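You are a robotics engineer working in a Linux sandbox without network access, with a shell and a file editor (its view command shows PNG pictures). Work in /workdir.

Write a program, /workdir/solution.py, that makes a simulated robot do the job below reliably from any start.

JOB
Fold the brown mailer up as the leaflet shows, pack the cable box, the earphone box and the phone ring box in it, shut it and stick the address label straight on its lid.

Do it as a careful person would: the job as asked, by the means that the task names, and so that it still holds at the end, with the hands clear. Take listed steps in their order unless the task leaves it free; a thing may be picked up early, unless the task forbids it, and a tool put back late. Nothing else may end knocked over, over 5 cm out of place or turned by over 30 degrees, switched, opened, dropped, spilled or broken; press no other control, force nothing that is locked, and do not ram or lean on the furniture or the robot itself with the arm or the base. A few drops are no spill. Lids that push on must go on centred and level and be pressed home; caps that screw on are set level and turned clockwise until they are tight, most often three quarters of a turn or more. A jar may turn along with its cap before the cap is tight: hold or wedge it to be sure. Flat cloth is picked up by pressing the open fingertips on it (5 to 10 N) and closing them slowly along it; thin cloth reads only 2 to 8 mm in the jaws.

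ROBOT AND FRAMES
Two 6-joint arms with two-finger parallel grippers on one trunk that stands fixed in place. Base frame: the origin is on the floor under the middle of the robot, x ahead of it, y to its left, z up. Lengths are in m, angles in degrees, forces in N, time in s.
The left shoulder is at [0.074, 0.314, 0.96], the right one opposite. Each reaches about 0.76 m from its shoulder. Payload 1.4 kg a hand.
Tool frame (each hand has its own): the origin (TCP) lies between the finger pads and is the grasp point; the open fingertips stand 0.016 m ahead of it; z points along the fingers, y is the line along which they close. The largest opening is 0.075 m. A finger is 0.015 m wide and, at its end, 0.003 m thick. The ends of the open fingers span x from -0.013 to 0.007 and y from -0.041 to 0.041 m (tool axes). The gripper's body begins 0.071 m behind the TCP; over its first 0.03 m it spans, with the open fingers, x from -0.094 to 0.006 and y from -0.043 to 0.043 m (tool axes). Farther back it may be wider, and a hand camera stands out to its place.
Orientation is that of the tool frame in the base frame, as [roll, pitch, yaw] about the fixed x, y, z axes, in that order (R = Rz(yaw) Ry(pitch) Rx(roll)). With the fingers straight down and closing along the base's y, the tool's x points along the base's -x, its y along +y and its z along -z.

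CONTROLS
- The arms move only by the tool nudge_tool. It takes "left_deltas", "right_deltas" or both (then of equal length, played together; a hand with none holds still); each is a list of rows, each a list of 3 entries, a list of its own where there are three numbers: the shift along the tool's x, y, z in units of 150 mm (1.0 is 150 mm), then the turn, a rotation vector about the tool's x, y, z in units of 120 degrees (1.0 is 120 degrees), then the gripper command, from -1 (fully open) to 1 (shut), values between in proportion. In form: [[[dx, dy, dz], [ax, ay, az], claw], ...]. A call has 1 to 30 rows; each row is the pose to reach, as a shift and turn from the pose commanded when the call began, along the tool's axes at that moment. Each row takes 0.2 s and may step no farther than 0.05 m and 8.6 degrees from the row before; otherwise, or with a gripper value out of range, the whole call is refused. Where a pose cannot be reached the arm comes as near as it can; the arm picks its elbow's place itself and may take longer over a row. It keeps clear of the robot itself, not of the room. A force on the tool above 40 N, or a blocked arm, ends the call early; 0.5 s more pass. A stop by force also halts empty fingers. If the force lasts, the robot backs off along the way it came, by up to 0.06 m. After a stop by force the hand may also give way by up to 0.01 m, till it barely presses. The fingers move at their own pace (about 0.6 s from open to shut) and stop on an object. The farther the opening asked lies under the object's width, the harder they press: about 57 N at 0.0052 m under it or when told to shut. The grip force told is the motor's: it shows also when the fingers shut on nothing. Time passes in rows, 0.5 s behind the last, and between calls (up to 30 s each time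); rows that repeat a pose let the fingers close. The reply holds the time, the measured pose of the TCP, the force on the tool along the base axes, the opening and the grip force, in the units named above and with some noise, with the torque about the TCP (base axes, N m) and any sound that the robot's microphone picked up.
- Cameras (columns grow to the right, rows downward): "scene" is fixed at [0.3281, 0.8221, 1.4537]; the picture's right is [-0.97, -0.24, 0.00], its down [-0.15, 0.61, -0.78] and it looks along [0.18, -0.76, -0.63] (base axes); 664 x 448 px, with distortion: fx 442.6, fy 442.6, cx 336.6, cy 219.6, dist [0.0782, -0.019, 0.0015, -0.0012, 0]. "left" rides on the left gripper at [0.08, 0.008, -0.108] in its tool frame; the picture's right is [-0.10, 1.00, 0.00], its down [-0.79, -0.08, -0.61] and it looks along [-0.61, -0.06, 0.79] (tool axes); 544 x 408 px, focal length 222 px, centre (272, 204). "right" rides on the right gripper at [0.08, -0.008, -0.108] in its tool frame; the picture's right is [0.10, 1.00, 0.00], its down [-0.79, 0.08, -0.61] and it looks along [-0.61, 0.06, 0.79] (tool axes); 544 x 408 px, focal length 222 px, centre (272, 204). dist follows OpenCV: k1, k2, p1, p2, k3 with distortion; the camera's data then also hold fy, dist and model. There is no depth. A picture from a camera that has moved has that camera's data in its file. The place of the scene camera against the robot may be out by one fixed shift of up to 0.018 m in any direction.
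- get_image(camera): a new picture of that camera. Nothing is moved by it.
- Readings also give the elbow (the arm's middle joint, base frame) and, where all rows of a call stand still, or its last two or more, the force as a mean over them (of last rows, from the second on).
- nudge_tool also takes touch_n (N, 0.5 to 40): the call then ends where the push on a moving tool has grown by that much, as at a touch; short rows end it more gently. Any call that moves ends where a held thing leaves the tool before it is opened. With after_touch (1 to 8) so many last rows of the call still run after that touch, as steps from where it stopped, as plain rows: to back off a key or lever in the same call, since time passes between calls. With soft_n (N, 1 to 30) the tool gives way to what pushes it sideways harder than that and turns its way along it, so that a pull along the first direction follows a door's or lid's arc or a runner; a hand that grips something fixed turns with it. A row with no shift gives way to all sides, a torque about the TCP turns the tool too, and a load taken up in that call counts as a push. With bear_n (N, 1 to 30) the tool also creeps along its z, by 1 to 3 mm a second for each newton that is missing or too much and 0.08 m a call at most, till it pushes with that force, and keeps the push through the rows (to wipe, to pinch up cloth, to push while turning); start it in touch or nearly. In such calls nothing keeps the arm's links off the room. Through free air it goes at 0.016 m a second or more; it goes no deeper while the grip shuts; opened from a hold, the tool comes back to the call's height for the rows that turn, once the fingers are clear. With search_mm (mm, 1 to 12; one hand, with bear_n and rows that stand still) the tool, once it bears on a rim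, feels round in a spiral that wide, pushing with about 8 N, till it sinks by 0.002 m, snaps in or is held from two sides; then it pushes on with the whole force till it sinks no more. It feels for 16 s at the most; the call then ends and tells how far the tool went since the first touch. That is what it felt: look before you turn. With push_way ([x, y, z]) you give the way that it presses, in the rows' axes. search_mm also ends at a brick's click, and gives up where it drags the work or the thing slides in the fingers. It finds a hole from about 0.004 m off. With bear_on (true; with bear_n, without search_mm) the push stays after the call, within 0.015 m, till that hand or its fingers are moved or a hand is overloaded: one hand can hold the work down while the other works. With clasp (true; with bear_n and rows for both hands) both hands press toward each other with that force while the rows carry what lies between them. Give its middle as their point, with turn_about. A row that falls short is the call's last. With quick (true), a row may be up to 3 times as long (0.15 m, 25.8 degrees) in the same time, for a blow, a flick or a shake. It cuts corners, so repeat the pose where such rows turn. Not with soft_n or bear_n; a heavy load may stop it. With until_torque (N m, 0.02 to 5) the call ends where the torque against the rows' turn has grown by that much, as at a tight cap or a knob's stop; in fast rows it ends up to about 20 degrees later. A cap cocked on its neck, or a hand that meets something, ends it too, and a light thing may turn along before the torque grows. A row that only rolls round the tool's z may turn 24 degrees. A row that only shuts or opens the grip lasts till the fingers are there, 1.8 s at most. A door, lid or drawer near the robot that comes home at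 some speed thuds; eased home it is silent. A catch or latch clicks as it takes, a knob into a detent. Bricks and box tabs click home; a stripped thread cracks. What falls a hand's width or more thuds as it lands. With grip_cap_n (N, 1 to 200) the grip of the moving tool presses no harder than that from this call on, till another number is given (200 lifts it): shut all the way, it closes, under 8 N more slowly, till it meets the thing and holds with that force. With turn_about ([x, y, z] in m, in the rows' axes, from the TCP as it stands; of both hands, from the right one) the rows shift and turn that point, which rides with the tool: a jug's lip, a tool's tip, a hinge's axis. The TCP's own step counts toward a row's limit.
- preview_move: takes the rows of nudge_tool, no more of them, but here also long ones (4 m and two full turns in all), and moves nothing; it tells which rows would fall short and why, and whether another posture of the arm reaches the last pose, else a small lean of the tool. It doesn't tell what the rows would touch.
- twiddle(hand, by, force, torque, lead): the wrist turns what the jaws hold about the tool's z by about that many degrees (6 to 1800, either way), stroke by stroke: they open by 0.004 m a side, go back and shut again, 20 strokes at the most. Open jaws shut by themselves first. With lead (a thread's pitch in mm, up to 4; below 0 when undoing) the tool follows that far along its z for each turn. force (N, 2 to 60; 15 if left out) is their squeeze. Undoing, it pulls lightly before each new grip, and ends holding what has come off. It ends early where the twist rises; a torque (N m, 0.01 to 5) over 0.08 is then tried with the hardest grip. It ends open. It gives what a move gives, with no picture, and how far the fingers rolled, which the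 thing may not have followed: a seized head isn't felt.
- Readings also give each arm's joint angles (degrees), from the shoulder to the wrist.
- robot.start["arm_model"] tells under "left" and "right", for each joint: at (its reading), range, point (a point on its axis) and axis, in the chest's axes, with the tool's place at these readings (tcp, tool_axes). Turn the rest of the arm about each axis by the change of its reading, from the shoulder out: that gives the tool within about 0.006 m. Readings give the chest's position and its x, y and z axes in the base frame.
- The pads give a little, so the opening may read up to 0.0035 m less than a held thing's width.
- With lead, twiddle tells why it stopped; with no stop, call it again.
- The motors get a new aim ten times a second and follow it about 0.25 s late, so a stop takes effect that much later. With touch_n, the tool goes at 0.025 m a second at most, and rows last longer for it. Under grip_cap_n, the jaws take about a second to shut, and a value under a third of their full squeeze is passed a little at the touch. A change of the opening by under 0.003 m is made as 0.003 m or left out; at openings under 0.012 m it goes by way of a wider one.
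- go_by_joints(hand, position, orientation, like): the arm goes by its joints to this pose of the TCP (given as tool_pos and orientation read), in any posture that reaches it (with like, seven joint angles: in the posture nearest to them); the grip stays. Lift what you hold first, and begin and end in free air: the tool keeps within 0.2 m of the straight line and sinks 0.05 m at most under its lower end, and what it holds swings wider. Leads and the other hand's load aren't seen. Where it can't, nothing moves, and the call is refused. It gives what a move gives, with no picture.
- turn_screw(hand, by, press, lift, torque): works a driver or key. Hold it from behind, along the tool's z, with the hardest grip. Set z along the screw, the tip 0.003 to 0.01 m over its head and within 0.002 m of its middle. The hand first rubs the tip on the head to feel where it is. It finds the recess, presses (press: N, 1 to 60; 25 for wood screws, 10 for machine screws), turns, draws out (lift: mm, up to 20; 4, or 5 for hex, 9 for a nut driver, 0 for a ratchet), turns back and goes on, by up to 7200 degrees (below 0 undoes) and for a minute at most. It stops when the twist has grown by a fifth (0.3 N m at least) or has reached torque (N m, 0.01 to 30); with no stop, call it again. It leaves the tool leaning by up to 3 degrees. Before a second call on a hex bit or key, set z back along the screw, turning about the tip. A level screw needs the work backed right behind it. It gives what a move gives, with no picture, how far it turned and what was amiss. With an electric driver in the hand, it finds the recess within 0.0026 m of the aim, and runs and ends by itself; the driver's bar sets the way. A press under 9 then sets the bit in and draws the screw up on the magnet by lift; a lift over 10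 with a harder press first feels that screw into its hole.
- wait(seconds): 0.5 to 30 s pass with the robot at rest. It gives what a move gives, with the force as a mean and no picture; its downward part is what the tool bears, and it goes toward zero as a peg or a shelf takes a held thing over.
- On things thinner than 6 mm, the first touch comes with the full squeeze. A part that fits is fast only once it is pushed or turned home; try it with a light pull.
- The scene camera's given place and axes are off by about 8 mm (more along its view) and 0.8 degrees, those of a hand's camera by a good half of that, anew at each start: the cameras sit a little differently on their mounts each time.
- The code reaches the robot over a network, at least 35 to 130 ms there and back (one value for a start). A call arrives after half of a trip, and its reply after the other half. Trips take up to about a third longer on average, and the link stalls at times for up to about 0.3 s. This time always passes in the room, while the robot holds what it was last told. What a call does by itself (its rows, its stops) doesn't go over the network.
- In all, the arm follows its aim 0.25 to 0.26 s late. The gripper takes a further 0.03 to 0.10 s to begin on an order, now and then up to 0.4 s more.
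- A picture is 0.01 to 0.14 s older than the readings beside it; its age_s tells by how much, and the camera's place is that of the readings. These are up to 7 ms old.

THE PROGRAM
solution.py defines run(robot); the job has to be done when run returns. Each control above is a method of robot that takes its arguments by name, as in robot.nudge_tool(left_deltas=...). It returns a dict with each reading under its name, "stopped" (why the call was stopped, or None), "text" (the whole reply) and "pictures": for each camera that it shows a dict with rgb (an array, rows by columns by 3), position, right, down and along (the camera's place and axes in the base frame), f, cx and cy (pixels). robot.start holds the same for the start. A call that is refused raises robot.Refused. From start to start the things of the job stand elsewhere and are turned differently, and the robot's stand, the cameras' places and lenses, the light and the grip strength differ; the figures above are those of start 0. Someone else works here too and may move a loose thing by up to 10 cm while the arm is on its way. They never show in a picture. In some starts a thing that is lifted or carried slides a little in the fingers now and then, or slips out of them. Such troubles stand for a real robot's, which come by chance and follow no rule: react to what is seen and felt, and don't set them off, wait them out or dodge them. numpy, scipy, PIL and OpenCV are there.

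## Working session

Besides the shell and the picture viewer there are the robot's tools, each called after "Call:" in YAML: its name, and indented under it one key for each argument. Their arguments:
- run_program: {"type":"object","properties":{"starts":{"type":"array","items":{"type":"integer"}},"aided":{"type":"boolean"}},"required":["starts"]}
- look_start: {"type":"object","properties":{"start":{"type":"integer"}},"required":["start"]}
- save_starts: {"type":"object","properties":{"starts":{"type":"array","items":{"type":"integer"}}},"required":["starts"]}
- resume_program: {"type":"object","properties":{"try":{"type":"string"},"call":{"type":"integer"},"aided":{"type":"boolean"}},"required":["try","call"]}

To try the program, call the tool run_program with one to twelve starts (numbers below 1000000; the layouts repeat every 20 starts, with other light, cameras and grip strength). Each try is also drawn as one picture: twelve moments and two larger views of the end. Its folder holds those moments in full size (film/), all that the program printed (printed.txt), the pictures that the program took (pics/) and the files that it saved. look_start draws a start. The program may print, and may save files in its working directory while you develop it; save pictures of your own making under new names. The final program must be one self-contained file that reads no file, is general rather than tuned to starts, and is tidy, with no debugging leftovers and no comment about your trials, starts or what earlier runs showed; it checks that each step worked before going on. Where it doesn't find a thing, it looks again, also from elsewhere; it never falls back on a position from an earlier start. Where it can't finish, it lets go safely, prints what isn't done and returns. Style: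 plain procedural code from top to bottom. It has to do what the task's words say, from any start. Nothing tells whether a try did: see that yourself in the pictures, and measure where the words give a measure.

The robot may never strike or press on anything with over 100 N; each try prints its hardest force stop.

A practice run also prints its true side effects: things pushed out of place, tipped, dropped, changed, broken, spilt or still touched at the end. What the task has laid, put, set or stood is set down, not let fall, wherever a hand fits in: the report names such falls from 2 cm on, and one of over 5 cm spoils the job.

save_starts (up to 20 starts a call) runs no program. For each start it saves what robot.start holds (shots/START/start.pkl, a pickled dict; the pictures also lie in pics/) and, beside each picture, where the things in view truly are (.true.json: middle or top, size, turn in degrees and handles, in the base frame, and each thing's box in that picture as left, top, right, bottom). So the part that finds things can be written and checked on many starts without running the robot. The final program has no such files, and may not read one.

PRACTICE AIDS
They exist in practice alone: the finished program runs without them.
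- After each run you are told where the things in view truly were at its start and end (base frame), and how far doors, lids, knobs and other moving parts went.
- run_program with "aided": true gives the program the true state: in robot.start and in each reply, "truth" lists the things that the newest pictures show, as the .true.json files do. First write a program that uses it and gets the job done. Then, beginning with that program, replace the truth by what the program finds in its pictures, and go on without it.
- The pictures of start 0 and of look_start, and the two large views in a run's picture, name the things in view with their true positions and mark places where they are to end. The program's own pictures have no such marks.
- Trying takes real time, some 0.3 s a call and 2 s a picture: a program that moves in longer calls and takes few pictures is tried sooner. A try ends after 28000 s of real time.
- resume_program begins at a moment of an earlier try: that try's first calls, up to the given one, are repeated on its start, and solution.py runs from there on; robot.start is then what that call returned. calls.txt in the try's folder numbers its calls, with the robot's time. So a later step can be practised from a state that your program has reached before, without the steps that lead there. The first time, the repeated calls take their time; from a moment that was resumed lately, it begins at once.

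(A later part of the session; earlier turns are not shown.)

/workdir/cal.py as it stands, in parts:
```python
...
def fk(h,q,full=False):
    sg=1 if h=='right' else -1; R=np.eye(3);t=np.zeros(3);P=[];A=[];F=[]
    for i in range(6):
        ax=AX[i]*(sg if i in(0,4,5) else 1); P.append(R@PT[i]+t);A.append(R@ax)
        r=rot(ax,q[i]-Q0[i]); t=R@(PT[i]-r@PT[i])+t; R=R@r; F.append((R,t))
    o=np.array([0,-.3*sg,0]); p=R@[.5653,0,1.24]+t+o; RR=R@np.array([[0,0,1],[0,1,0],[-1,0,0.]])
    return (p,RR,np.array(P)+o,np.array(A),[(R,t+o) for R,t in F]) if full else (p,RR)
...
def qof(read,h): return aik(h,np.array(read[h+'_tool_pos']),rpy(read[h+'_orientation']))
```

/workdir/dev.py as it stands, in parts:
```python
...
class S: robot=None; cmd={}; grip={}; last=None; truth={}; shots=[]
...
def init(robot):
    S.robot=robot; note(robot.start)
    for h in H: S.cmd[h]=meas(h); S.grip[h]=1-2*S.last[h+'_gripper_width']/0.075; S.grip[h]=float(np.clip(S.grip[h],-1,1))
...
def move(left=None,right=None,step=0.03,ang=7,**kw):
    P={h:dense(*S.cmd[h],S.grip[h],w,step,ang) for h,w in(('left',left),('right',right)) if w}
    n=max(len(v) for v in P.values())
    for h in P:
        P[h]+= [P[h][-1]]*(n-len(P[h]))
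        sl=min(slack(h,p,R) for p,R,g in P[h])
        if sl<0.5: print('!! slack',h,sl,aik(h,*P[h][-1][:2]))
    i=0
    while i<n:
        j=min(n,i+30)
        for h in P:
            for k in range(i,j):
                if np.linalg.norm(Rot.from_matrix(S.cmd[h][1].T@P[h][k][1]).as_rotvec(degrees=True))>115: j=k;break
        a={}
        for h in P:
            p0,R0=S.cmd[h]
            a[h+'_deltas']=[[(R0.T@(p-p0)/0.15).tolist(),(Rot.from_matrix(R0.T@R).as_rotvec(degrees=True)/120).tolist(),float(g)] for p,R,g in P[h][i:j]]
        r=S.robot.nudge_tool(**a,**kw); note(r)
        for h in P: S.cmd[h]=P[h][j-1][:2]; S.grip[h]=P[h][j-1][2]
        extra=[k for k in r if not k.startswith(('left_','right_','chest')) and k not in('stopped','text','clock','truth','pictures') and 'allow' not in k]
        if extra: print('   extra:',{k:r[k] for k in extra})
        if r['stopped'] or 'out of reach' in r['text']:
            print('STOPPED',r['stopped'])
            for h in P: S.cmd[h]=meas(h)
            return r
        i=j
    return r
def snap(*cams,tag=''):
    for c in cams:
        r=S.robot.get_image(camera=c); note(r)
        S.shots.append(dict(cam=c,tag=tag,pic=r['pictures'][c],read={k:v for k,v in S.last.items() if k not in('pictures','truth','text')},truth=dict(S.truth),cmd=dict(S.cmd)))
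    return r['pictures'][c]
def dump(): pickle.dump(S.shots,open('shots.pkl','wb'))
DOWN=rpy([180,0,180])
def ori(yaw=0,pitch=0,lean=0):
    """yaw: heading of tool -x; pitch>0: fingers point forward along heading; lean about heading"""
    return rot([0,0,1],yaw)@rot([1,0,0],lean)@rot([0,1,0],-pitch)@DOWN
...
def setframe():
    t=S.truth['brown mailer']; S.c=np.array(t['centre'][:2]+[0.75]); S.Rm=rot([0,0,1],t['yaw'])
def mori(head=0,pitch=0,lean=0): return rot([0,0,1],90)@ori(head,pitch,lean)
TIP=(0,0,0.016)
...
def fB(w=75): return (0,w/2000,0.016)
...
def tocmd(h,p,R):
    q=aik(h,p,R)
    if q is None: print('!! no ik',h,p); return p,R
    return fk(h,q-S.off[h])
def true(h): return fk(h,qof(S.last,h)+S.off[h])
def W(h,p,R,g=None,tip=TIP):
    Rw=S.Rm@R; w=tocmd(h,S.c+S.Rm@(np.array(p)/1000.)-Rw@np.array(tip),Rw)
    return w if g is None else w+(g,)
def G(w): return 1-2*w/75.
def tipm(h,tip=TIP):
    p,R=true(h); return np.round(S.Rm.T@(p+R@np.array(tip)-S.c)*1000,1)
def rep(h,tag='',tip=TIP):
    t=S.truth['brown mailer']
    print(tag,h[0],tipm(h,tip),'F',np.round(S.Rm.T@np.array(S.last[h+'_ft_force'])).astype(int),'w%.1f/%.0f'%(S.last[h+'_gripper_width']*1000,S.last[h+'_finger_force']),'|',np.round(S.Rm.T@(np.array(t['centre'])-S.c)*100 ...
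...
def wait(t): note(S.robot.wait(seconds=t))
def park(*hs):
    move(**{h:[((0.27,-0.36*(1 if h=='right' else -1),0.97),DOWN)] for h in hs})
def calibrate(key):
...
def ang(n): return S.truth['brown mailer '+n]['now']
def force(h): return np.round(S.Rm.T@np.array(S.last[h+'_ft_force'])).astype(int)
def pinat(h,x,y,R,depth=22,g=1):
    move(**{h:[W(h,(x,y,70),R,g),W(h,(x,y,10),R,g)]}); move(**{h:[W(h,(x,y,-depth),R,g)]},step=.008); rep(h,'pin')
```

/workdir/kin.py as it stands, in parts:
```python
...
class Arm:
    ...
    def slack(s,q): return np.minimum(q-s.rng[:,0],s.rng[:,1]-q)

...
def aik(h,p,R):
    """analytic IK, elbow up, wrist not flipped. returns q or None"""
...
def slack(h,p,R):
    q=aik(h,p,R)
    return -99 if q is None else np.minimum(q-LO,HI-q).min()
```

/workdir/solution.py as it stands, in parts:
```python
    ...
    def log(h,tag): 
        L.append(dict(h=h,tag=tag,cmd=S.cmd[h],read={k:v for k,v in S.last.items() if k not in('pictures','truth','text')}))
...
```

Call:
run_program:
  starts: [10]
  aided: true

```text
start 10: the program ran to its end; ended at 79 s after 63 calls; force stops 3, the hardest at 43 N; side effects: none; picture: runs/014_start10/film.png
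truly, at the start (base frame, m): brown mailer middle [0.42, -0.037, 0.751], turned -96.0 degrees; cable box middle [0.519, 0.364, 0.762], turned 41.0 degrees; brown mailer inside top [0.424, -0.037, 0.753], turned -96.0 degrees; earphone box middle [0.568, 0.303, 0.762], turned 33.0 degrees; phone ring box middle [0.616, 0.242, 0.762], turned 44.0 degrees; address label middle [0.511, -0.415, 0.825], turned -90.0 degrees; brown mailer right front ear middle [0.33, -0.135, 0.751], turned to -0.0 degrees (shut 90.0, open 0.0); brown mailer front wall middle [0.34, -0.028, 0.751], turned to 0.0 degrees (shut 90.0, open 0.0); brown mailer right outer wall middle [0.407, -0.153, 0.751], turned to -0.0 degrees (shut 90.0, open 0.0); brown mailer right wall top middle [0.404, -0.185, 0.751], turned to -0.0 degrees (shut 90.0, open 0.0); brown mailer right inner wall middle [0.4, -0.217, 0.751], turned to -0.0 degrees (shut 90.0, open 0.0); brown mailer left front ear middle [0.353, 0.079, 0.751], turned to -0.0 degrees (shut 90.0, open 0.0); brown mailer right back ear middle [0.487, -0.152, 0.751], turned to 0.0 degrees (shut 90.0, open 0.0); brown mailer back wall middle [0.5, -0.045, 0.751], turned to -0.0 degrees (shut 90.0, open 0.0); brown mailer left outer wall middle [0.433, 0.08, 0.751], turned to -0.0 degrees (shut 90.0, open 0.0); brown mailer left wall top middle [0.436, 0.112, 0.751], turned to -0.0 degrees (shut 90.0, open 0.0)
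truly, at the end (base frame, m): brown mailer middle [0.42, -0.037, 0.751], turned -96.0 degrees; cable box middle [0.519, 0.364, 0.762], turned 41.0 degrees; brown mailer inside top [0.424, -0.037, 0.753], turned -96.0 degrees; earphone box middle [0.568, 0.303, 0.762], turned 33.0 degrees; phone ring box middle [0.616, 0.242, 0.762], turned 44.0 degrees; address label middle [0.511, -0.415, 0.825], turned -90.0 degrees; brown mailer right inner wall middle [0.4, -0.217, 0.751], turned to -0.0 degrees (shut 90.0, open 0.0); brown mailer right wall top middle [0.404, -0.185, 0.751], turned to -0.0 degrees (shut 90.0, open 0.0); brown mailer right front ear middle [0.33, -0.135, 0.751], turned to -0.0 degrees (shut 90.0, open 0.0); brown mailer right outer wall middle [0.407, -0.153, 0.751], turned to -0.0 degrees (shut 90.0, open 0.0); label feeder middle [0.555, -0.415, 0.787], turned -90.0 degrees; brown mailer left inner wall middle [0.44, 0.144, 0.751], turned to -0.0 degrees (shut 90.0, open 0.0); brown mailer left front ear middle [0.353, 0.079, 0.751], turned to -0.0 degrees (shut 90.0, open 0.0); brown mailer left wall top middle [0.436, 0.112, 0.751], turned to -0.0 degrees (shut 90.0, open 0.0); brown mailer right back ear middle [0.487, -0.152, 0.751], turned to 0.0 degrees (shut 90.0, open 0.0); picking tray middle [0.568, 0.303, 0.757], turned 38.0 degrees
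truly, parts that move: brown mailer right front ear turns from 90 (shut) to 0 (open) degrees: -0 at the start, -0 to -0 on the way, -0 at the end; brown mailer front wall turns from 90 (shut) to 0 (open) degrees: 0 at the start, 0 to 0 on the way, 0 at the end; brown mailer right outer wall turns from 90 (shut) to 0 (open) degrees: -0 at the start, -0 to -0 on the way, -0 at the end; brown mailer right wall top turns from 90 (shut) to 0 (open) degrees: -0 at the start, -0 to -0 on the way, -0 at the end; brown mailer right inner wall turns from 90 (shut) to 0 (open) degrees: -0 at the start, -0 to -0 on the way, -0 at the end; brown mailer left front ear turns from 90 (shut) to 0 (open) degrees: -0 at the start, -0 to -0 on the way, -0 at the end; brown mailer right back ear turns from 90 (shut) to 0 (open) degrees: 0 at the start, 0 to 0 on the way, 0 at the end; brown mailer back wall turns from 90 (shut) to 0 (open) degrees: -0 at the start, -0 to -0 on the way, -0 at the end
far': '1, the hardest at 42 N'}
   extra: {'stops so far': '1, the hardest at 42 N'}
   extra: {'stops so far': '1, the hardest at 42 N'}
   extra: {'stops so far': '1, the hardest at 42 N'}
   extra: {'stops so far': '1, the hardest at 42 N'}
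   extra: {'stops so far': '1, the hardest at 42 N'}
   extra: {'stops so far': '1, the hardest at 42 N'}
   extra: {'stops so far': '1, the hardest at 42 N'}
   extra: {'stops so far': '1, the hardest at 42 N'}
   extra: {'stops so far': '1, the hardest at 42 N'}
   extra: {'stops so far': '1, the hardest at 42 N'}
   extra: {'stops so far': '1, the hardest at 42 N'}
   extra: {'stops so far': '1, the hardest at 42 N'}
   extra: {'stops so far': '1, the hardest at 42 N'}
   extra: {'stops so far': '1, the hardest at 42 N'}
   extra: {'stops so far': '1, the hardest at 42 N'}
   extra: {'stops so far': '1, the hardest at 42 N'}
   extra: {'stops so far': '1, the hardest at 42 N'}
   extra: {'stops so far': '1, the hardest at 42 N'}
   extra: {'stops so far': '1, the hardest at 42 N'}
   extra: {'stops so far': '1, the hardest at 42 N'}
   extra: {'stops so far': '2, the hardest at 43 N', 'stopped in row 2 (left hand)': 'the force on the tool passed its limit at 43 N (the readings are from after the stop); the commanded pose is now the measured one'}
STOPPED stopped in row 2 (left hand): the force on the tool passed its limit at 43 N (the readings are from after the stop); the commanded pose is now the measured one
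   extra: {'stops so far': '3, the hardest at 43 N', 'stopped in row 3 (left hand)': 'the force on the tool passed its limit at 43 N (the readings are from after the stop); the commanded pose is now the measured one'}
STOPPED stopped in row 3 (left hand): the force on the tool passed its limit at 43 N (the readings are from after the stop); the commanded pose is now the measured one
   extra: {'stops so far': '3, the hardest at 43 N'}
   extra: {'stops so far': '3, the hardest at 43 N'}
   extra: {'stops so far': '3, the hardest at 43 N'}
   extra: {'stops so far': '3, the hardest at 43 N'}
   extra: {'stops so far': '3, the hardest at 43 N'}
   extra: {'stops so far': '3, the hardest at 43 N'}
   extra: {'stops so far': '3, the hardest at 43 N'}
   extra: {'stops so far': '3, the hardest at 43 N'}
   extra: {'stops so far': '3, the hardest at 43 N'}
   extra: {'stops so far': '3, the hardest at 43 N'}
   extra: {'stops so far': '3, the hardest at 43 N'}
   extra: {'stops so far': '3, the hardest at 43 N'}
```

```bash
cd /workdir; cat > k1.py <<'E'
import pickle,glob
from cal import *
np.set_printoptions(precision=2,suppress=True,linewidth=200)
L=pickle.load(open(sorted(glob.glob('runs/*/log.pkl'))[-1],'rb'))
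for h in('right','left'):
    D=[];T=[]
    for l in L:
        if l['h']!=h: continue
        q=qof(l['read'],h); qc=aik(h,*l['cmd']); p,R,P,A,_=fk(h,q,True)
        F=np.array(l['read'][h+'_ft_force']);M=np.array(l['read'][h+'_moment'])
        tau=-(np.cross(A,p-P)@F+A@M); D.append(np.radians(qc-q));T.append(tau)
        if h=='right' and len(D)<10: print(l['tag'],qc-q,tau,F,np.array(l['read'][h+'_joint angles'])[J]-q)
    D=np.array(D);T=np.array(T)
    for i in range(6):
        k,b=np.polyfit(D[:,i],T[:,i],1); print(h,i,'k=%.1f b=%.2f res=%.3f range=%.2f'%(k,b,np.std(T[:,i]-k*D[:,i]-b),np.ptp(T[:,i])))
E
python3 k1.py
```

```text
air [ 0.42  0.04  0.   -0.31 -0.12  0.13] [ 0.08 -0.36 -0.55 -0.28 -0.   -0.01] [-1.1 -0.3 -0.6] [-0.05 -0.02  0.02  0.02 -0.02 -0.02]
air [ 0.19  0.43  0.37 -0.54 -0.08  0.08] [-0.24  0.71  0.88  0.34  0.08 -0.01] [1.6 0.8 1.4] [ 0.02  0.05  0.01 -0.01  0.02  0.02]
touch [ 0.12  1.2   0.08 -1.11 -0.13  0.01] [ 0.08  1.5   0.15 -0.66 -0.1  -0.02] [-2.  -0.3  6.1] [ 0.05  0.03 -0.12  0.06 -0.03 -0.04]
touch [ 0.13  2.37  0.3  -2.49 -0.13  0.03] [ 0.13  2.52  0.64 -0.76 -0.17 -0.04] [-2.1 -0.4  9.4] [ 0.07 -0.02 -0.07  0.15 -0.02 -0.02]
touch [ 0.16  2.31  0.06 -4.15 -0.22 -0.08] [-0.19  2.22  0.29 -0.93 -0.02 -0.08] [-2.7  0.5  8.7] [-0.01 -0.05 -0.04 -0.02 -0.11 -0.04]
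touch [ 0.59  2.02  0.84 -3.25 -1.78  0.61] [ 0.87  3.36  1.77 -0.28 -0.65  0.14] [ 0.4 -2.6 10.7] [-0.04  0.02 -0.01  0.06  0.01 -0.  ]
touch [-0.26  1.84  1.58 -1.6  -1.47 -0.23] [-0.4   3.46  2.11 -0.   -0.   -0.01] [ 0.8  1.2 10.6] [ 0.04 -0.    0.04 -0.02 -0.07 -0.01]
touch [-0.78  2.34  0.49 -2.62  0.9  -1.08] [-1.07  2.44  0.6  -0.74  0.4  -0.16] [-2.3  3.1  9.1] [ 0.04 -0.07  0.08 -0.08  0.06  0.04]
touch [ 0.17  3.24  0.52 -3.58  0.08 -0.13] [ 0.28  3.71  0.99 -1.1  -0.29 -0.03] [-2.9 -0.9 13.8] [ 0.01  0.02 -0.1   0.05 -0.01 -0.08]
right 0 k=80.3 b=0.10 res=0.385 range=4.39
right 1 k=72.2 b=0.35 res=0.777 range=6.58
right 2 k=84.8 b=0.03 res=0.295 range=2.66
right 3 k=13.0 b=-0.01 res=0.291 range=1.87
right 4 k=8.4 b=0.10 res=0.179 range=1.38
right 5 k=6.1 b=-0.04 res=0.064 range=0.40
left 0 k=53.8 b=-0.21 res=0.297 range=3.53
left 1 k=75.3 b=1.01 res=0.768 range=6.59
left 2 k=60.6 b=-0.05 res=0.570 range=3.40
left 3 k=14.1 b=-0.06 res=0.272 range=1.76
left 4 k=9.6 b=0.04 res=0.128 range=1.39
left 5 k=6.3 b=-0.06 res=0.048 range=0.36
```

```bash
cd /workdir; sed -i "s/and 'allow' not in k\]/and 'allow' not in k and 'stops so far' not in k and not k.startswith('stopped')]/" dev.py; python3 - <<'E'
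import pickle
from cal import *
np.set_printoptions(precision=1,suppress=True,linewidth=200)
L=pickle.load(open('runs/014_start10/log.pkl','rb'))
for i,l in enumerate(L):
    h=l['h']; q=qof(l['read'],h); qc=aik(h,*l['cmd']); 
    if i%9 in(1,3,4,5,6,7,8): print(i,h[0],qc-q,l['read'][h+'_ft_force'],(np.array(l['read'][h+'_tool_pos'])*1000))
E
grep -n "stop" runs/014_start10/calls.txt | cut -c1-200 | head
```

```text
1 r [ 0.2  0.4  0.4 -0.5 -0.1  0.1] [1.6, 0.8, 1.4] [ 400.5 -292.   784.7]
3 r [ 0.1  2.4  0.3 -2.5 -0.1  0. ] [-2.1, -0.4, 9.4] [ 398.8 -291.9  764.9]
4 r [ 0.2  2.3  0.1 -4.2 -0.2 -0.1] [-2.7, 0.5, 8.7] [ 399.8 -292.8  765. ]
5 r [ 0.6  2.   0.8 -3.2 -1.8  0.6] [0.4, -2.6, 10.7] [ 399.1 -289.8  765.3]
6 r [-0.3  1.8  1.6 -1.6 -1.5 -0.2] [0.8, 1.2, 10.6] [ 398.2 -292.5  765.3]
7 r [-0.8  2.3  0.5 -2.6  0.9 -1.1] [-2.3, 3.1, 9.1] [ 399.  -294.7  765.1]
8 r [ 0.2  3.2  0.5 -3.6  0.1 -0.1] [-2.9, -0.9, 13.8] [ 399.  -291.4  764.7]
10 r [ 0.1  0.7  0.  -0.7 -0.3  0.3] [0.7, 0.0, 0.4] [ 352.9 -276.4  780.9]
12 r [ 0.8  3.9  0.2 -4.1  1.3 -0. ] [-10.7, -6.9, 25.3] [ 353.  -275.6  764.1]
13 r [ 1.1  4.4 -0.1 -6.1  1.4 -0.1] [-13.4, -9.2, 28.9] [ 353.9 -275.6  764.1]
14 r [ 2.1  4.1  0.7 -5.3  0.5  0.1] [-11.4, -11.2, 31.2] [ 353.3 -274.2  764.3]
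15 r [ 0.6  3.1  1.2 -2.4  1.2 -1.2] [-5.8, -4.9, 20.0] [ 352.2 -275.6  764.3]
16 r [ 0.4  3.  -0.1 -2.6  3.8 -2. ] [-8.5, -4.1, 19.5] [ 353.1 -277.5  763.7]
17 r [0. 0. 0. 0. 0. 0.] [-0.2, 0.2, 1.1] [ 352.5 -271.9  766.5]
19 r [-0.4 -0.7  0.1  0.9 -1.8 -0.4] [1.0, -0.5, 0.0] [ 379.3 -275.2  778.6]
21 r [-0.4  2.6  0.8 -3.1 -2.2 -0.5] [-6.1, 0.9, 19.9] [ 379.3 -276.1  764.5]
22 r [-0.6  3.   0.4 -4.9 -2.2 -0.7] [-8.8, 1.8, 21.0] [ 380.2 -276.1  764.6]
23 r [ 0.   2.5  0.7 -3.3 -4.  -0. ] [-5.6, 1.2, 19.5] [ 379.2 -273.7  764.6]
24 r [-0.8  2.   1.1 -0.6 -3.5 -0.8] [-4.1, 2.6, 18.6] [ 378.3 -275.6  764.5]
25 r [-1.2  2.9  0.5 -2.5 -0.5 -1.4] [-8.3, 4.1, 20.3] [ 379.4 -278.3  764.7]
26 r [-0.4  4.1  0.4 -3.7 -2.3 -0.3] [-8.6, 2.5, 25.5] [ 379.2 -276.3  764.3]
28 l [ 0.4 -0.1 -0.1  0.5 -0.5  0.1] [-0.9, 1.0, 0.6] [400.6 204.3 779.7]
30 l [ 0.4  2.1  0.5 -2.3 -0.4  0.1] [-2.6, 1.1, 11.5] [401.  203.9 764.5]
31 l [ 0.2  2.   0.4 -4.1 -0.5 -0.3] [-4.2, 0.7, 9.8] [402.2 205.5 764.8]
32 l [ 0.1  1.7  1.3 -2.7  1.1 -0.3] [-0.3, -1.5, 11.2] [402.  207.1 764.9]
33 l [ 1.   2.   1.1 -0.8 -0.2  1. ] [-0.1, 0.6, 11.9] [400.2 203.9 765. ]
34 l [ 1.2  2.3  0.1 -2.6 -1.8  1.4] [-2.3, 3.0, 10.6] [400.8 202.4 764.9]
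35 l [ 0.2  2.7  1.1 -3.9 -1.1  0.3] [-2.0, 0.2, 16.9] [401.4 205.1 764.6]
37 l [ 0.6 -0.8  0.7 -0.1  0.   0.7] [0.5, 0.5, 1.0] [356.8 207.8 777.3]
39 l [ 1.7  3.   0.8 -3.9  2.   0.7] [-9.9, 10.3, 25.1] [356.4 208.7 761.6]
40 l [ 2.1  3.4  0.  -5.   3.   0.5] [-13.1, 9.4, 26.3] [357.2 209.2 761.3]
41 l [ 1.2  2.1  0.7 -2.4  3.8 -0.4] [-6.3, 3.9, 18.6] [356.3 210.3 761.1]
42 l [2.1 2.  0.7 0.  2.1 0.6] [-7.9, 9.8, 26.0] [355.3 208.6 761.2]
43 l [0. 0. 0. 0. 0. 0.] [0.1, 0.1, 0.9] [355.7 206.4 764.3]
44 l [0. 0. 0. 0. 0. 0.] [-0.6, 0.3, 3.3] [354.5 206.  762.9]
46 l [-0.1 -0.9  0.3  0.8 -0.7 -0.1] [0.1, -0.7, 1.4] [379.9 202.4 777.6]
48 l [-0.4  2.4  1.1 -3.3 -1.2 -0.3] [-5.5, 0.4, 17.5] [379.6 202.3 764.5]
49 l [-0.9  2.8  0.4 -4.4 -1.1 -0.8] [-8.6, -0.7, 17.9] [380.4 202.5 764.4]
50 l [-1.1  2.3  1.6 -3.3 -0.  -1.2] [-5.8, -2.9, 17.3] [380.  203.9 764.8]
51 l [-0.1  1.8  1.6 -1.4 -1.8  0.2] [-3.2, -0.3, 15.1] [378.2 201.6 764.3]
52 l [-0.2  2.4  0.4 -3.2 -3.5  0.1] [-6.9, 1.9, 17.6] [378.8 199.4 764.3]
53 l [-1.   3.1  1.7 -4.9 -2.5 -1.2] [-8.5, -1.5, 26.0] [379.7 202.  764.2]
```

```bash
cd /workdir; python3 - <<'E'
s=open('dev.py').read()
s=s.replace('''def W(h,p,R,g=None,tip=TIP):
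    Rw=S.Rm@R; w=tocmd(h,S.c+S.Rm@(np.array(p)/1000.)-Rw@np.array(tip),Rw)
''','''KJ=np.array([80,80,80,10,10,10.])
def W(h,p,R,g=None,tip=TIP,F=None,M=(0,0,0)):
    Rw=S.Rm@R; pw=S.c+S.Rm@(np.array(p)/1000.); w=tocmd(h,pw-Rw@np.array(tip),Rw)
    q=aik(h,*w)
    if F is not None and q is not None:
        _,_,P,A,_=fk(h,q,True); w=fk(h,q+np.degrees((np.cross(A,pw-P)@(S.Rm@np.array(F,float))+A@(S.Rm@np.array(M,float)))/KJ))
''')
s=s[:s.index('def pinat')]+'''def pinat(h,x,y,R,N=18,g=1):
    move(**{h:[W(h,(x,y,70),R,g),W(h,(x,y,12),R,g)]}); move(**{h:[W(h,(x,y,3),R,g,F=(0,0,-3))]},step=.008)
    p=tipm(h); move(**{h:[W(h,p,R,g,F=(0,0,-N))]},step=.01); rep(h,'pin')
'''
open('dev.py','w').write(s)
E
cat > solution.py <<'E'
import sys; sys.path.insert(0,'/workdir')
from dev import *
def run(robot):
    init(robot); setframe(); calibrate('10'); park('left','right')
    pinat('left',-10,25,mori(-45,30,-15),20)
    h='right'; x=15; w=36; A=fB(w); g=G(w)
    def go(y,z,F=(0,0,0),**k): move(right=[W(h,(x,y,z),O,g,A,F)],**k)
    for pit,lean,pre in ((0,10,6),(10,10,6),(20,10,6),(10,0,6),(10,20,6),(10,30,6),(10,10,3)):
        O=mori(90,pit,-lean); setframe()
        go(-115,25); go(-115,0,(0,0,-3),step=.008); z0=tipm(h,A)
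        go(-109.5,z0[2],(0,pre,-2),step=.006); a0=ang('front wall'); t0=tipm(h,A); F0=force(h)
        go(-109,z0[2]+9,(0,pre,2),step=.004)
        print(pit,lean,pre,z0[1:],t0[1:],F0[1:],a0,'->',tipm(h,A)[1:],force(h)[1:],ang('front wall'))
        go(-122,z0[2]+12,step=.01); print('   off',ang('front wall'))
    O=mori(90,10,-10); setframe(); pre=6
    go(-115,25); go(-115,0,(0,0,-3),step=.008); z0=tipm(h,A)[2]; go(-109.5,z0,(0,pre,-2),step=.006)
    for a in (10,20,30,45):
        c,s=np.cos(np.radians(a)),np.sin(np.radians(a)); p=pre*(1-a/60)
        go(-51.5-58*c,z0+58*s,(0,p*c+2*s,2*c-p*s),step=.004); rep(h,a,A)
    go(-120,40); rep(h,'off',A)
    for y in (-70,-58,-48,-38,-25):
        go(-105,35); go(y,35,(0,2,0),step=.01); a=ang('front wall'); F=force(h)
        go(y-25,35,step=.01); print(y,F,a,ang('front wall'))
    wait(20); print(ang('front wall')); snap('scene','right')
    dump()
E
```

```text
(no output)
```

Call:
run_program:
  starts: [10]
  aided: true

```text
start 10: the program ran to its end; ended at 99 s after 65 calls; force stops 0; side effects: ob box is still touched; picture: runs/015_start10/film.png
truly, at the start (base frame, m): brown mailer middle [0.42, -0.037, 0.751], turned -96.0 degrees; cable box middle [0.519, 0.364, 0.762], turned 41.0 degrees; brown mailer inside top [0.424, -0.037, 0.753], turned -96.0 degrees; earphone box middle [0.568, 0.303, 0.762], turned 33.0 degrees; phone ring box middle [0.616, 0.242, 0.762], turned 44.0 degrees; address label middle [0.511, -0.415, 0.825], turned -90.0 degrees; brown mailer right front ear middle [0.33, -0.135, 0.751], turned to -0.0 degrees (shut 90.0, open 0.0); brown mailer front wall middle [0.34, -0.028, 0.751], turned to 0.0 degrees (shut 90.0, open 0.0); brown mailer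 right outer wall middle [0.407, -0.153, 0.751], turned to -0.0 degrees (shut 90.0, open 0.0); brown mailer right wall top middle [0.404, -0.185, 0.751], turned to -0.0 degrees (shut 90.0, open 0.0); brown mailer right inner wall middle [0.4, -0.217, 0.751], turned to -0.0 degrees (shut 90.0, open 0.0); brown mailer left front ear middle [0.353, 0.079, 0.751], turned to -0.0 degrees (shut 90.0, open 0.0); brown mailer right back ear middle [0.487, -0.152, 0.751], turned to 0.0 degrees (shut 90.0, open 0.0); brown mailer back wall middle [0.5, -0.045, 0.751], turned to -0.0 degrees (shut 90.0, open 0.0); brown mailer left outer wall middle [0.433, 0.08, 0.751], turned to -0.0 degrees (shut 90.0, open 0.0); brown mailer left wall top middle [0.436, 0.112, 0.751], turned to -0.0 degrees (shut 90.0, open 0.0)
truly, at the end (base frame, m): brown mailer middle [0.42, -0.037, 0.751], turned -96.0 degrees; cable box middle [0.519, 0.364, 0.762], turned 41.0 degrees; brown mailer inside top [0.424, -0.037, 0.753], turned -96.0 degrees; earphone box middle [0.568, 0.303, 0.762], turned 33.0 degrees; phone ring box middle [0.616, 0.242, 0.762], turned 44.0 degrees; address label middle [0.511, -0.415, 0.825], turned -90.0 degrees; brown mailer front wall middle [0.34, -0.028, 0.752], turned to 0.5 degrees (shut 90.0, open 0.0); brown mailer back wall middle [0.5, -0.045, 0.751], turned to 0.0 degrees (shut 90.0, open 0.0); brown mailer left outer wall middle [0.433, 0.08, 0.752], turned to 0.0 degrees (shut 90.0, open 0.0); brown mailer right front ear middle [0.33, -0.135, 0.752], turned to 0.0 degrees (shut 90.0, open 0.0); brown mailer left back ear middle [0.51, 0.062, 0.752], turned to 0.0 degrees (shut 90.0, open 0.0); brown mailer left wall top middle [0.436, 0.112, 0.752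], turned to -0.0 degrees (shut 90.0, open 0.0); brown mailer left front ear middle [0.353, 0.079, 0.752], turned to 0.0 degrees (shut 90.0, open 0.0); brown mailer lid middle [0.579, -0.054, 0.751], turned to -0.0 degrees (shut 90.0, open 0.0); brown mailer right outer wall middle [0.407, -0.153, 0.752], turned to 0.0 degrees (shut 90.0, open 0.0); brown mailer right back ear middle [0.487, -0.152, 0.752], turned to 0.0 degrees (shut 90.0, open 0.0)
truly, parts that move: brown mailer right front ear turns from 90 (shut) to 0 (open) degrees: -0 at the start, -0 to -0 on the way, 0 at the end; brown mailer front wall turns from 90 (shut) to 0 (open) degrees: 0 at the start, 0 to 5.5 on the way, 0.5 at the end; brown mailer right outer wall turns from 90 (shut) to 0 (open) degrees: -0 at the start, -0 to -0 on the way, 0 at the end; brown mailer right wall top turns from 90 (shut) to 0 (open) degrees: -0 at the start, -0 to -0 on the way, -0 at the end; brown mailer right inner wall turns from 90 (shut) to 0 (open) degrees: -0 at the start, -0 to -0 on the way, -0 at the end; brown mailer left front ear turns from 90 (shut) to 0 (open) degrees: -0 at the start, -0 to -0 on the way, 0 at the end; brown mailer right back ear turns from 90 (shut) to 0 (open) degrees: 0 at the start, 0 to 0 on the way, 0 at the end; brown mailer back wall turns from 90 (shut) to 0 (open) degrees: -0 at the start, -0 to -0 on the way, 0 at the end
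TOPPED None
   extra: {'right hand out of reach, approached as far as the arm can': 'row 1 (row 1: the arm would meet the other arm; short by 0.009 m and 0.0 degrees)'}
STOPPED None
   extra: {'right hand out of reach, approached as far as the arm can': 'row 1 (row 1: the arm would meet the other arm; short by 0.007 m and 1.0 degrees)'}
STOPPED None
-70 [-1  0  1] 0.5 0.5
   extra: {'right hand out of reach, approached as far as the arm can': 'row 1 (row 1: the arm would meet the other arm; short by 0.005 m and 1.0 degrees)'}
STOPPED None
   extra: {'right hand out of reach, approached as far as the arm can': 'row 1 (row 1: the arm would meet the other arm; short by 0.009 m and 0.0 degrees)'}
STOPPED None
   extra: {'right hand out of reach, approached as far as the arm can': 'row 1 (row 1: the arm would meet the other arm; short by 0.008 m and 0.0 degrees)'}
STOPPED None
-58 [ 0 -1  0] 0.5 0.5
   extra: {'right hand out of reach, approached as far as the arm can': 'row 1 (row 1: the arm would meet the other arm; short by 0.006 m and 1.0 degrees)'}
STOPPED None
   extra: {'right hand out of reach, approached as far as the arm can': 'row 1 (row 1: the arm would meet the other arm; short by 0.009 m and 0.0 degrees)'}
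STOPPED None
   extra: {'right hand out of reach, approached as far as the arm can': 'row 1 (row 1: the arm would meet the other arm; short by 0.009 m and 0.0 degrees)'}
STOPPED None
-48 [0 0 1] 0.5 0.5
   extra: {'right hand out of reach, approached as far as the arm can': 'row 1 (row 1: the arm would meet the other arm; short by 0.005 m and 1.0 degrees)'}
STOPPED None
   extra: {'right hand out of reach, approached as far as the arm can': 'row 1 (row 1: the arm would meet the other arm; short by 0.009 m and 0.0 degrees)'}
STOPPED None
   extra: {'right hand out of reach, approached as far as the arm can': 'row 1 (row 1: the arm would meet the other arm; short by 0.009 m and 0.0 degrees)'}
STOPPED None
-38 [0 0 0] 0.5 0.5
   extra: {'right hand out of reach, approached as far as the arm can': 'row 1 (row 1: the arm would meet the other arm; short by 0.006 m and 1.0 degrees)'}
STOPPED None
   extra: {'right hand out of reach, approached as far as the arm can': 'row 1 (row 1: the arm would meet the other arm; short by 0.01 m and 0.0 degrees)'}
STOPPED None
   extra: {'right hand out of reach, approached as far as the arm can': 'row 1 (row 1: the arm would meet the other arm; short by 0.01 m and 0.0 degrees)'}
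STOPPED None
-25 [0 0 0] 0.5 0.5
0.5
```

```bash
cd /workdir; cut -c1-170 runs/015_start10/printed.txt | grep -v STOPPED | head -42
```

```text
pin l [-18.4  17.9   0.1] F [ 1  0 19] w0.0/46 | [0 0 1] -96.0 0 | 
   extra: {'right hand out of reach, approached as far as the arm can': 'row 12 (row 12: the arm would meet the other arm; short by 0.009 m and 2.0 degrees)'}
   extra: {'right hand out of reach, approached as far as the arm can': 'row 1 (row 1: the arm would meet the other arm; short by 0.007 m and 1.0 degrees)'}
   extra: {'right hand out of reach, approached as far as the arm can': 'row 1 (row 1: the arm would meet the other arm; short by 0.005 m and 1.0 degrees)'}
   extra: {'right hand out of reach, approached as far as the arm can': 'row 1 (row 1: the arm would meet the other arm; short by 0.004 m and 1.0 degrees)'}
0 10 6 [-118.9   44.6] [-118.9   44.6] [-1  0] 0.0 -> [-118.9   44.6] [0 0] 0.0
   extra: {'right hand out of reach, approached as far as the arm can': 'row 1 (row 1: the arm would meet the other arm; short by 0.009 m and 2.0 degrees)'}
   off 0.0
   extra: {'right hand out of reach, approached as far as the arm can': 'row 4 (row 4: the arm would meet the other arm; short by 0.006 m and 0.0 degrees)'}
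   extra: {'right hand out of reach, approached as far as the arm can': 'row 1 (row 1: the arm would meet the other arm; short by 0.005 m and 1.0 degrees)'}
   extra: {'right hand out of reach, approached as far as the arm can': 'row 1 (row 1: the arm would meet the other arm; short by 0.004 m and 1.0 degrees)'}
10 10 6 [-114.9    1.8] [-114.5    1.9] [0 1] 0.0 -> [-114.5    1.9] [0 2] 0.0
   off 0.0
20 10 6 [-120.9    1.8] [-108.     2.6] [-6  2] 0.1 -> [-107.3    7.7] [-5 -2] 4.1
   off 0.7
   extra: {'right hand out of reach, approached as far as the arm can': 'row 3 (row 3: the arm would meet the other arm; short by 0.005 m and 5.0 degrees)'}
   extra: {'right hand out of reach, approached as far as the arm can': 'row 1 (row 1: the arm would meet the other arm; short by 0.008 m and 1.0 degrees)'}
   extra: {'right hand out of reach, approached as far as the arm can': 'row 1 (row 1: the arm would meet the other arm; short by 0.006 m and 1.0 degrees)'}
   extra: {'right hand out of reach, approached as far as the arm can': 'row 1 (row 1: the arm would meet the other arm; short by 0.004 m and 0.0 degrees)'}
10 0 6 [-119.9   18.8] [-119.9   18.8] [0 0] 0.7 -> [-119.9   18.8] [-1 -1] 0.7
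   extra: {'right hand out of reach, approached as far as the arm can': 'row 1 (row 1: the arm would meet the other arm; short by 0.006 m and 2.0 degrees)'}
   off 0.7
10 20 6 [-121.3    1.8] [-108.1    2.7] [-6  2] 0.4 -> [-107.2    8.8] [-5 -3] 5.5
   off 0.5
10 30 6 [-122.2    2.3] [-91.1  10. ] [-1  1] 0.5 -> [-80.4  27.9] [ 1 -1] 0.5
   off 0.5
   extra: {'right hand out of reach, approached as far as the arm can': 'row 2 (row 2: the arm would meet the other arm; short by 0.004 m and 1.0 degrees)'}
   extra: {'right hand out of reach, approached as far as the arm can': 'row 1 (row 1: the arm would meet the other arm; short by 0.004 m and 1.0 degrees)'}
10 10 3 [-119.9    1.4] [-119.     1.5] [-3  5] 0.5 -> [-119.     1.6] [-2  6] 0.5
   off 0.5
   extra: {'right hand out of reach, approached as far as the arm can': 'row 2 (row 2: the arm would meet the other arm; short by 0.006 m and 1.0 degrees)'}
   extra: {'right hand out of reach, approached as far as the arm can': 'row 1 (row 1: the arm would meet the other arm; short by 0.004 m and 1.0 degrees)'}
10 r [  18.  -114.     1.3] F [ 1 -1  8] w36.1/0 | [0 0 1] -96.0 0 | 
   extra: {'right hand out of reach, approached as far as the arm can': 'row 1 (row 1: the arm would meet the other arm; short by 0.004 m and 0.0 degrees)'}
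20 r [  18.  -114.     1.3] F [ 1 -2  8] w36.1/0 | [0 0 1] -96.0 0 | 
   extra: {'right hand out of reach, approached as far as the arm can': 'row 1 (row 1: the arm would meet the other arm; short by 0.004 m and 0.0 degrees)'}
30 r [  18.  -114.     1.3] F [ 0 -3  7] w36.1/1 | [0 0 1] -96.0 0 | 
   extra: {'right hand out of reach, approached as far as the arm can': 'row 1 (row 1: the arm would meet the other arm; short by 0.004 m and 0.0 degrees)'}
45 r [  18.  -114.     1.3] F [ 1 -3  8] w36.1/1 | [0 0 1] -96.0 0 | 
off r [  18.5 -117.    27.7] F [ 0  0 -1] w36.1/0 | [0 0 1] -96.0 0 | 
   extra: {'right hand out of reach, approached as far as the arm can': 'row 1 (row 1: the arm would meet the other arm; short by 0.005 m and 0.0 degrees)'}
   extra: {'right hand out of reach, approached as far as the arm can': 'row 1 (row 1: the arm would meet the other arm; short by 0.009 m and 0.0 degrees)'}
```

```bash
cd /workdir; cat >> dev.py <<'E'
def preview(**P):
    a={}
    for h in P:
        p0,R0=S.cmd[h]
        a[h+'_deltas']=[[(R0.T@(p-p0)/0.15).tolist(),(Rot.from_matrix(R0.T@R).as_rotvec(degrees=True)/120).tolist(),float(g)] for p,R,g in P[h]]
    return S.robot.preview_move(**a)
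E
cat > solution.py <<'E'
import sys,time; sys.path.insert(0,'/workdir')
from dev import *
def run(robot):
    init(robot); park('left','right')
    Lp=(np.array([.35,0.0,.85]),DOWN,1)
    rows=[]
    for x in (.35,.30,.40): rows+=[(np.array([x,-.2,.85]),DOWN,1),(np.array([x,-.0,.85]),DOWN,1)]
    t=time.time(); r=preview(left=[Lp]*6,right=rows); print(time.time()-t); print({k:v for k,v in r.items() if k!='truth'})
    rows=[(np.array([.35,y,.85]),DOWN,1) for y in np.arange(-.2,-.05,.01)]
    r=preview(left=[Lp]*len(rows),right=rows); print(r['text'])
E
```

```text
(no output)
```

Call:
run_program:
  starts: [18]

```text
start 18: the program ran to its end; ended at 3 s after 3 calls; force stops 0; side effects: none; picture: runs/016_start18/film.png
truly, at the start (base frame, m): brown mailer middle [0.229, -0.068, 0.751], turned -92.0 degrees; cable box middle [0.383, 0.415, 0.762], turned 9.0 degrees; brown mailer inside top [0.233, -0.068, 0.753], turned -92.0 degrees; earphone box middle [0.391, 0.338, 0.762], turned 1.0 degrees; phone ring box middle [0.399, 0.26, 0.762], turned 12.0 degrees; address label middle [0.361, -0.365, 0.825], turned -90.0 degrees; brown mailer back wall middle [0.309, -0.07, 0.751], turned to -0.0 degrees (shut 90.0, open 0.0); brown mailer lid middle [0.388, -0.072, 0.751], turned to -0.0 degrees (shut 90.0, open 0.0); brown mailer right back ear middle [0.305, -0.177, 0.751], turned to 0.0 degrees (shut 90.0, open 0.0); brown mailer right lid wing middle [0.386, -0.17, 0.751], turned to 0.0 degrees (shut 90.0, open 0.0); brown mailer right outer wall middle [0.225, -0.185, 0.751], turned to -0.0 degrees (shut 90.0, open 0.0); brown mailer left back ear middle [0.31, 0.038, 0.751], turned to 0.0 degrees (shut 90.0, open 0.0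); brown mailer left lid wing middle [0.391, 0.026, 0.751], turned to 0.0 degrees (shut 90.0, open 0.0); brown mailer tuck flap middle [0.463, -0.074, 0.751], turned to -0.0 degrees (shut 90.0, open 0.0); brown mailer right wall top middle [0.225, -0.217, 0.751], turned to -0.0 degrees (shut 90.0, open 0.0); brown mailer left outer wall middle [0.232, 0.05, 0.751], turned to -0.0 degrees (shut 90.0, open 0.0)
truly, at the end (base frame, m): brown mailer middle [0.229, -0.068, 0.751], turned -92.0 degrees; cable box middle [0.383, 0.415, 0.762], turned 9.0 degrees; brown mailer inside top [0.233, -0.068, 0.753], turned -92.0 degrees; earphone box middle [0.391, 0.338, 0.762], turned 1.0 degrees; phone ring box middle [0.399, 0.26, 0.762], turned 12.0 degrees; address label middle [0.361, -0.365, 0.825], turned -90.0 degrees; label feeder middle [0.405, -0.365, 0.787], turned -90.0 degrees; brown mailer right inner wall middle [0.224, -0.249, 0.751], turned to -0.0 degrees (shut 90.0, open 0.0); picking tray middle [0.391, 0.338, 0.757], turned 6.0 degrees; brown mailer right wall top middle [0.225, -0.217, 0.751], turned to -0.0 degrees (shut 90.0, open 0.0); brown mailer right outer wall middle [0.225, -0.185, 0.751], turned to -0.0 degrees (shut 90.0, open 0.0); brown mailer right back ear middle [0.305, -0.177, 0.751], turned to 0.0 degrees (shut 90.0, open 0.0); brown mailer right lid wing middle [0.386, -0.17, 0.751], turned to 0.0 degrees (shut 90.0, open 0.0); brown mailer right front ear middle [0.147, -0.173, 0.751], turned to -0.0 degrees (shut 90.0, open 0.0); brown mailer left inner wall middle [0.233, 0.114, 0.751], turned to -0.0 degrees (shut 90.0, open 0.0); brown mailer left wall top middle [0.233, 0.082, 0.751], turned to -0.0 degrees (shut 90.0, open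 0.0)
truly, parts that move: brown mailer back wall turns from 90 (shut) to 0 (open) degrees: -0 at the start, -0 to -0 on the way, -0 at the end; brown mailer lid turns from 90 (shut) to 0 (open) degrees: -0 at the start, -0 to -0 on the way, -0 at the end; brown mailer right back ear turns from 90 (shut) to 0 (open) degrees: 0 at the start, 0 to 0 on the way, 0 at the end; brown mailer right lid wing turns from 90 (shut) to 0 (open) degrees: 0 at the start, 0 to 0 on the way, 0 at the end; brown mailer right outer wall turns from 90 (shut) to 0 (open) degrees: -0 at the start, -0 to -0 on the way, -0 at the end; brown mailer left back ear turns from 90 (shut) to 0 (open) degrees: 0 at the start, 0 to 0 on the way, 0 at the end; brown mailer left lid wing turns from 90 (shut) to 0 (open) degrees: 0 at the start, 0 to 0 on the way, 0 at the end; brown mailer tuck flap turns from 90 (shut) to 0 (open) degrees: -0 at the start, -0 to -0 on the way, -0 at the end
0.4355621337890625
{'stopped': None, 'text': 'right hand would fall short: row 2, 3, 4, 5, 6 (row 2: the arm would meet the other arm; short by 0.142 m and 0.0 degrees; another posture of the arm reaches the last pose)', 'right hand would fall short': 'row 2, 3, 4, 5, 6 (row 2: the arm would meet the other arm; short by 0.142 m and 0.0 degrees; another posture of the arm reaches the last pose)', 'pictures': {}}
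right hand would fall short: row 8, 9, 10, 11, 12, 13, 14, 15, 16 (row 8: the arm would meet the other arm; short by 0.011 m and 0.0 degrees; another posture of the arm reaches the last pose)
```

```bash
cd /workdir; cat > solution.py <<'E'
import sys,time,re; sys.path.insert(0,'/workdir')
from dev import *
def run(robot):
    init(robot); park('left','right'); rng=np.random.default_rng(1); D=[]; t0=time.time()
    def rR(sg): return ori(sg*rng.uniform(-50,130),rng.uniform(-10,55),sg*rng.uniform(-30,55))
    def ask(**P):
        try: return preview(**P)['text']
        except robot.Refused as e: return 'refused '+str(e)
    def ok(h,a,b,R): return all(slack(h,a+(b-a)*t,R)>2 for t in np.linspace(0,1,5))
    n=0
    while n<1100:
        Rl,Rr=rR(-1),rR(1); gl,gr=rng.choice([1,1,-1],2)
        if n<200: Rl=ori(-rng.choice([0,90]),0,0); Rr=ori(rng.choice([0,90]),0,0)
        pl=np.array([rng.uniform(.28,.42),rng.uniform(-.02,.1),rng.uniform(.77,.9)])
        b=pl+[rng.uniform(-.12,.12),rng.uniform(-.03,.03),rng.uniform(-.08,.14)]; a=b+[rng.uniform(-.05,.05),-.32,rng.uniform(-.03,.1)]
        if slack('left',pl,Rl)<2 or not ok('right',a,b,Rr): continue
        D.append(('arm',(pl,Rl,gl),(a,b,Rr,gr),ask(left=[(pl,Rl,gl)]*2,right=[(a,Rr,gr),(b,Rr,gr)]))); n+=1
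    n=0
    while n<350:
        Rr=rR(1); b=np.array([.1,rng.uniform(-.32,.1),rng.uniform(.76,.95)]); a=b+[.26,0,0]
        if slack('right',a,Rr)<2: continue
        while slack('right',b,Rr)<2: b[0]+=.01
        D.append(('body',None,(a,b,Rr,-1),ask(right=[(a,Rr,-1),(b,Rr,-1)]))); n+=1
    pickle.dump(D,open('coll.pkl','wb')); print(time.time()-t0)
E
```

```text
(no output)
```

Call:
run_program:
  starts: [18]
  aided: true

```text
start 18: the program ran to its end; ended at 70 s after 1451 calls; force stops 0; side effects: none; picture: runs/017_start18/film.png
truly, at the start (base frame, m): brown mailer middle [0.229, -0.068, 0.751], turned -92.0 degrees; cable box middle [0.383, 0.415, 0.762], turned 9.0 degrees; brown mailer inside top [0.233, -0.068, 0.753], turned -92.0 degrees; earphone box middle [0.391, 0.338, 0.762], turned 1.0 degrees; phone ring box middle [0.399, 0.26, 0.762], turned 12.0 degrees; address label middle [0.361, -0.365, 0.825], turned -90.0 degrees; brown mailer back wall middle [0.309, -0.07, 0.751], turned to -0.0 degrees (shut 90.0, open 0.0); brown mailer lid middle [0.388, -0.072, 0.751], turned to -0.0 degrees (shut 90.0, open 0.0); brown mailer right back ear middle [0.305, -0.177, 0.751], turned to 0.0 degrees (shut 90.0, open 0.0); brown mailer right lid wing middle [0.386, -0.17, 0.751], turned to 0.0 degrees (shut 90.0, open 0.0); brown mailer right outer wall middle [0.225, -0.185, 0.751], turned to -0.0 degrees (shut 90.0, open 0.0); brown mailer left back ear middle [0.31, 0.038, 0.751], turned to 0.0 degrees (shut 90.0, open 0.0); brown mailer left lid wing middle [0.391, 0.026, 0.751], turned to 0.0 degrees (shut 90.0, open 0.0); brown mailer tuck flap middle [0.463, -0.074, 0.751], turned to -0.0 degrees (shut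 90.0, open 0.0); brown mailer right wall top middle [0.225, -0.217, 0.751], turned to -0.0 degrees (shut 90.0, open 0.0); brown mailer left outer wall middle [0.232, 0.05, 0.751], turned to -0.0 degrees (shut 90.0, open 0.0)
truly, at the end (base frame, m): brown mailer middle [0.229, -0.068, 0.751], turned -92.0 degrees; cable box middle [0.383, 0.415, 0.762], turned 9.0 degrees; brown mailer inside top [0.233, -0.068, 0.753], turned -92.0 degrees; earphone box middle [0.391, 0.338, 0.762], turned 1.0 degrees; phone ring box middle [0.399, 0.26, 0.762], turned 12.0 degrees; address label middle [0.361, -0.365, 0.825], turned -90.0 degrees; label feeder middle [0.405, -0.365, 0.787], turned -90.0 degrees; brown mailer right inner wall middle [0.224, -0.249, 0.751], turned to -0.0 degrees (shut 90.0, open 0.0); picking tray middle [0.391, 0.338, 0.757], turned 6.0 degrees; brown mailer right wall top middle [0.225, -0.217, 0.751], turned to -0.0 degrees (shut 90.0, open 0.0); brown mailer right outer wall middle [0.225, -0.185, 0.751], turned to -0.0 degrees (shut 90.0, open 0.0); brown mailer right back ear middle [0.305, -0.177, 0.751], turned to 0.0 degrees (shut 90.0, open 0.0); brown mailer right lid wing middle [0.386, -0.17, 0.751], turned to 0.0 degrees (shut 90.0, open 0.0); brown mailer right front ear middle [0.147, -0.173, 0.751], turned to -0.0 degrees (shut 90.0, open 0.0); brown mailer left inner wall middle [0.233, 0.114, 0.751], turned to -0.0 degrees (shut 90.0, open 0.0); brown mailer left wall top middle [0.233, 0.082, 0.751], turned to -0.0 degrees (shut 90.0, open 0.0)
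truly, parts that move: brown mailer back wall turns from 90 (shut) to 0 (open) degrees: -0 at the start, -0 to -0 on the way, -0 at the end; brown mailer lid turns from 90 (shut) to 0 (open) degrees: -0 at the start, -0 to -0 on the way, -0 at the end; brown mailer right back ear turns from 90 (shut) to 0 (open) degrees: 0 at the start, 0 to 0 on the way, 0 at the end; brown mailer right lid wing turns from 90 (shut) to 0 (open) degrees: 0 at the start, 0 to 0 on the way, 0 at the end; brown mailer right outer wall turns from 90 (shut) to 0 (open) degrees: -0 at the start, -0 to -0 on the way, -0 at the end; brown mailer left back ear turns from 90 (shut) to 0 (open) degrees: 0 at the start, 0 to 0 on the way, 0 at the end; brown mailer left lid wing turns from 90 (shut) to 0 (open) degrees: 0 at the start, 0 to 0 on the way, 0 at the end; brown mailer tuck flap turns from 90 (shut) to 0 (open) degrees: -0 at the start, -0 to -0 on the way, -0 at the end
253.37132167816162
```

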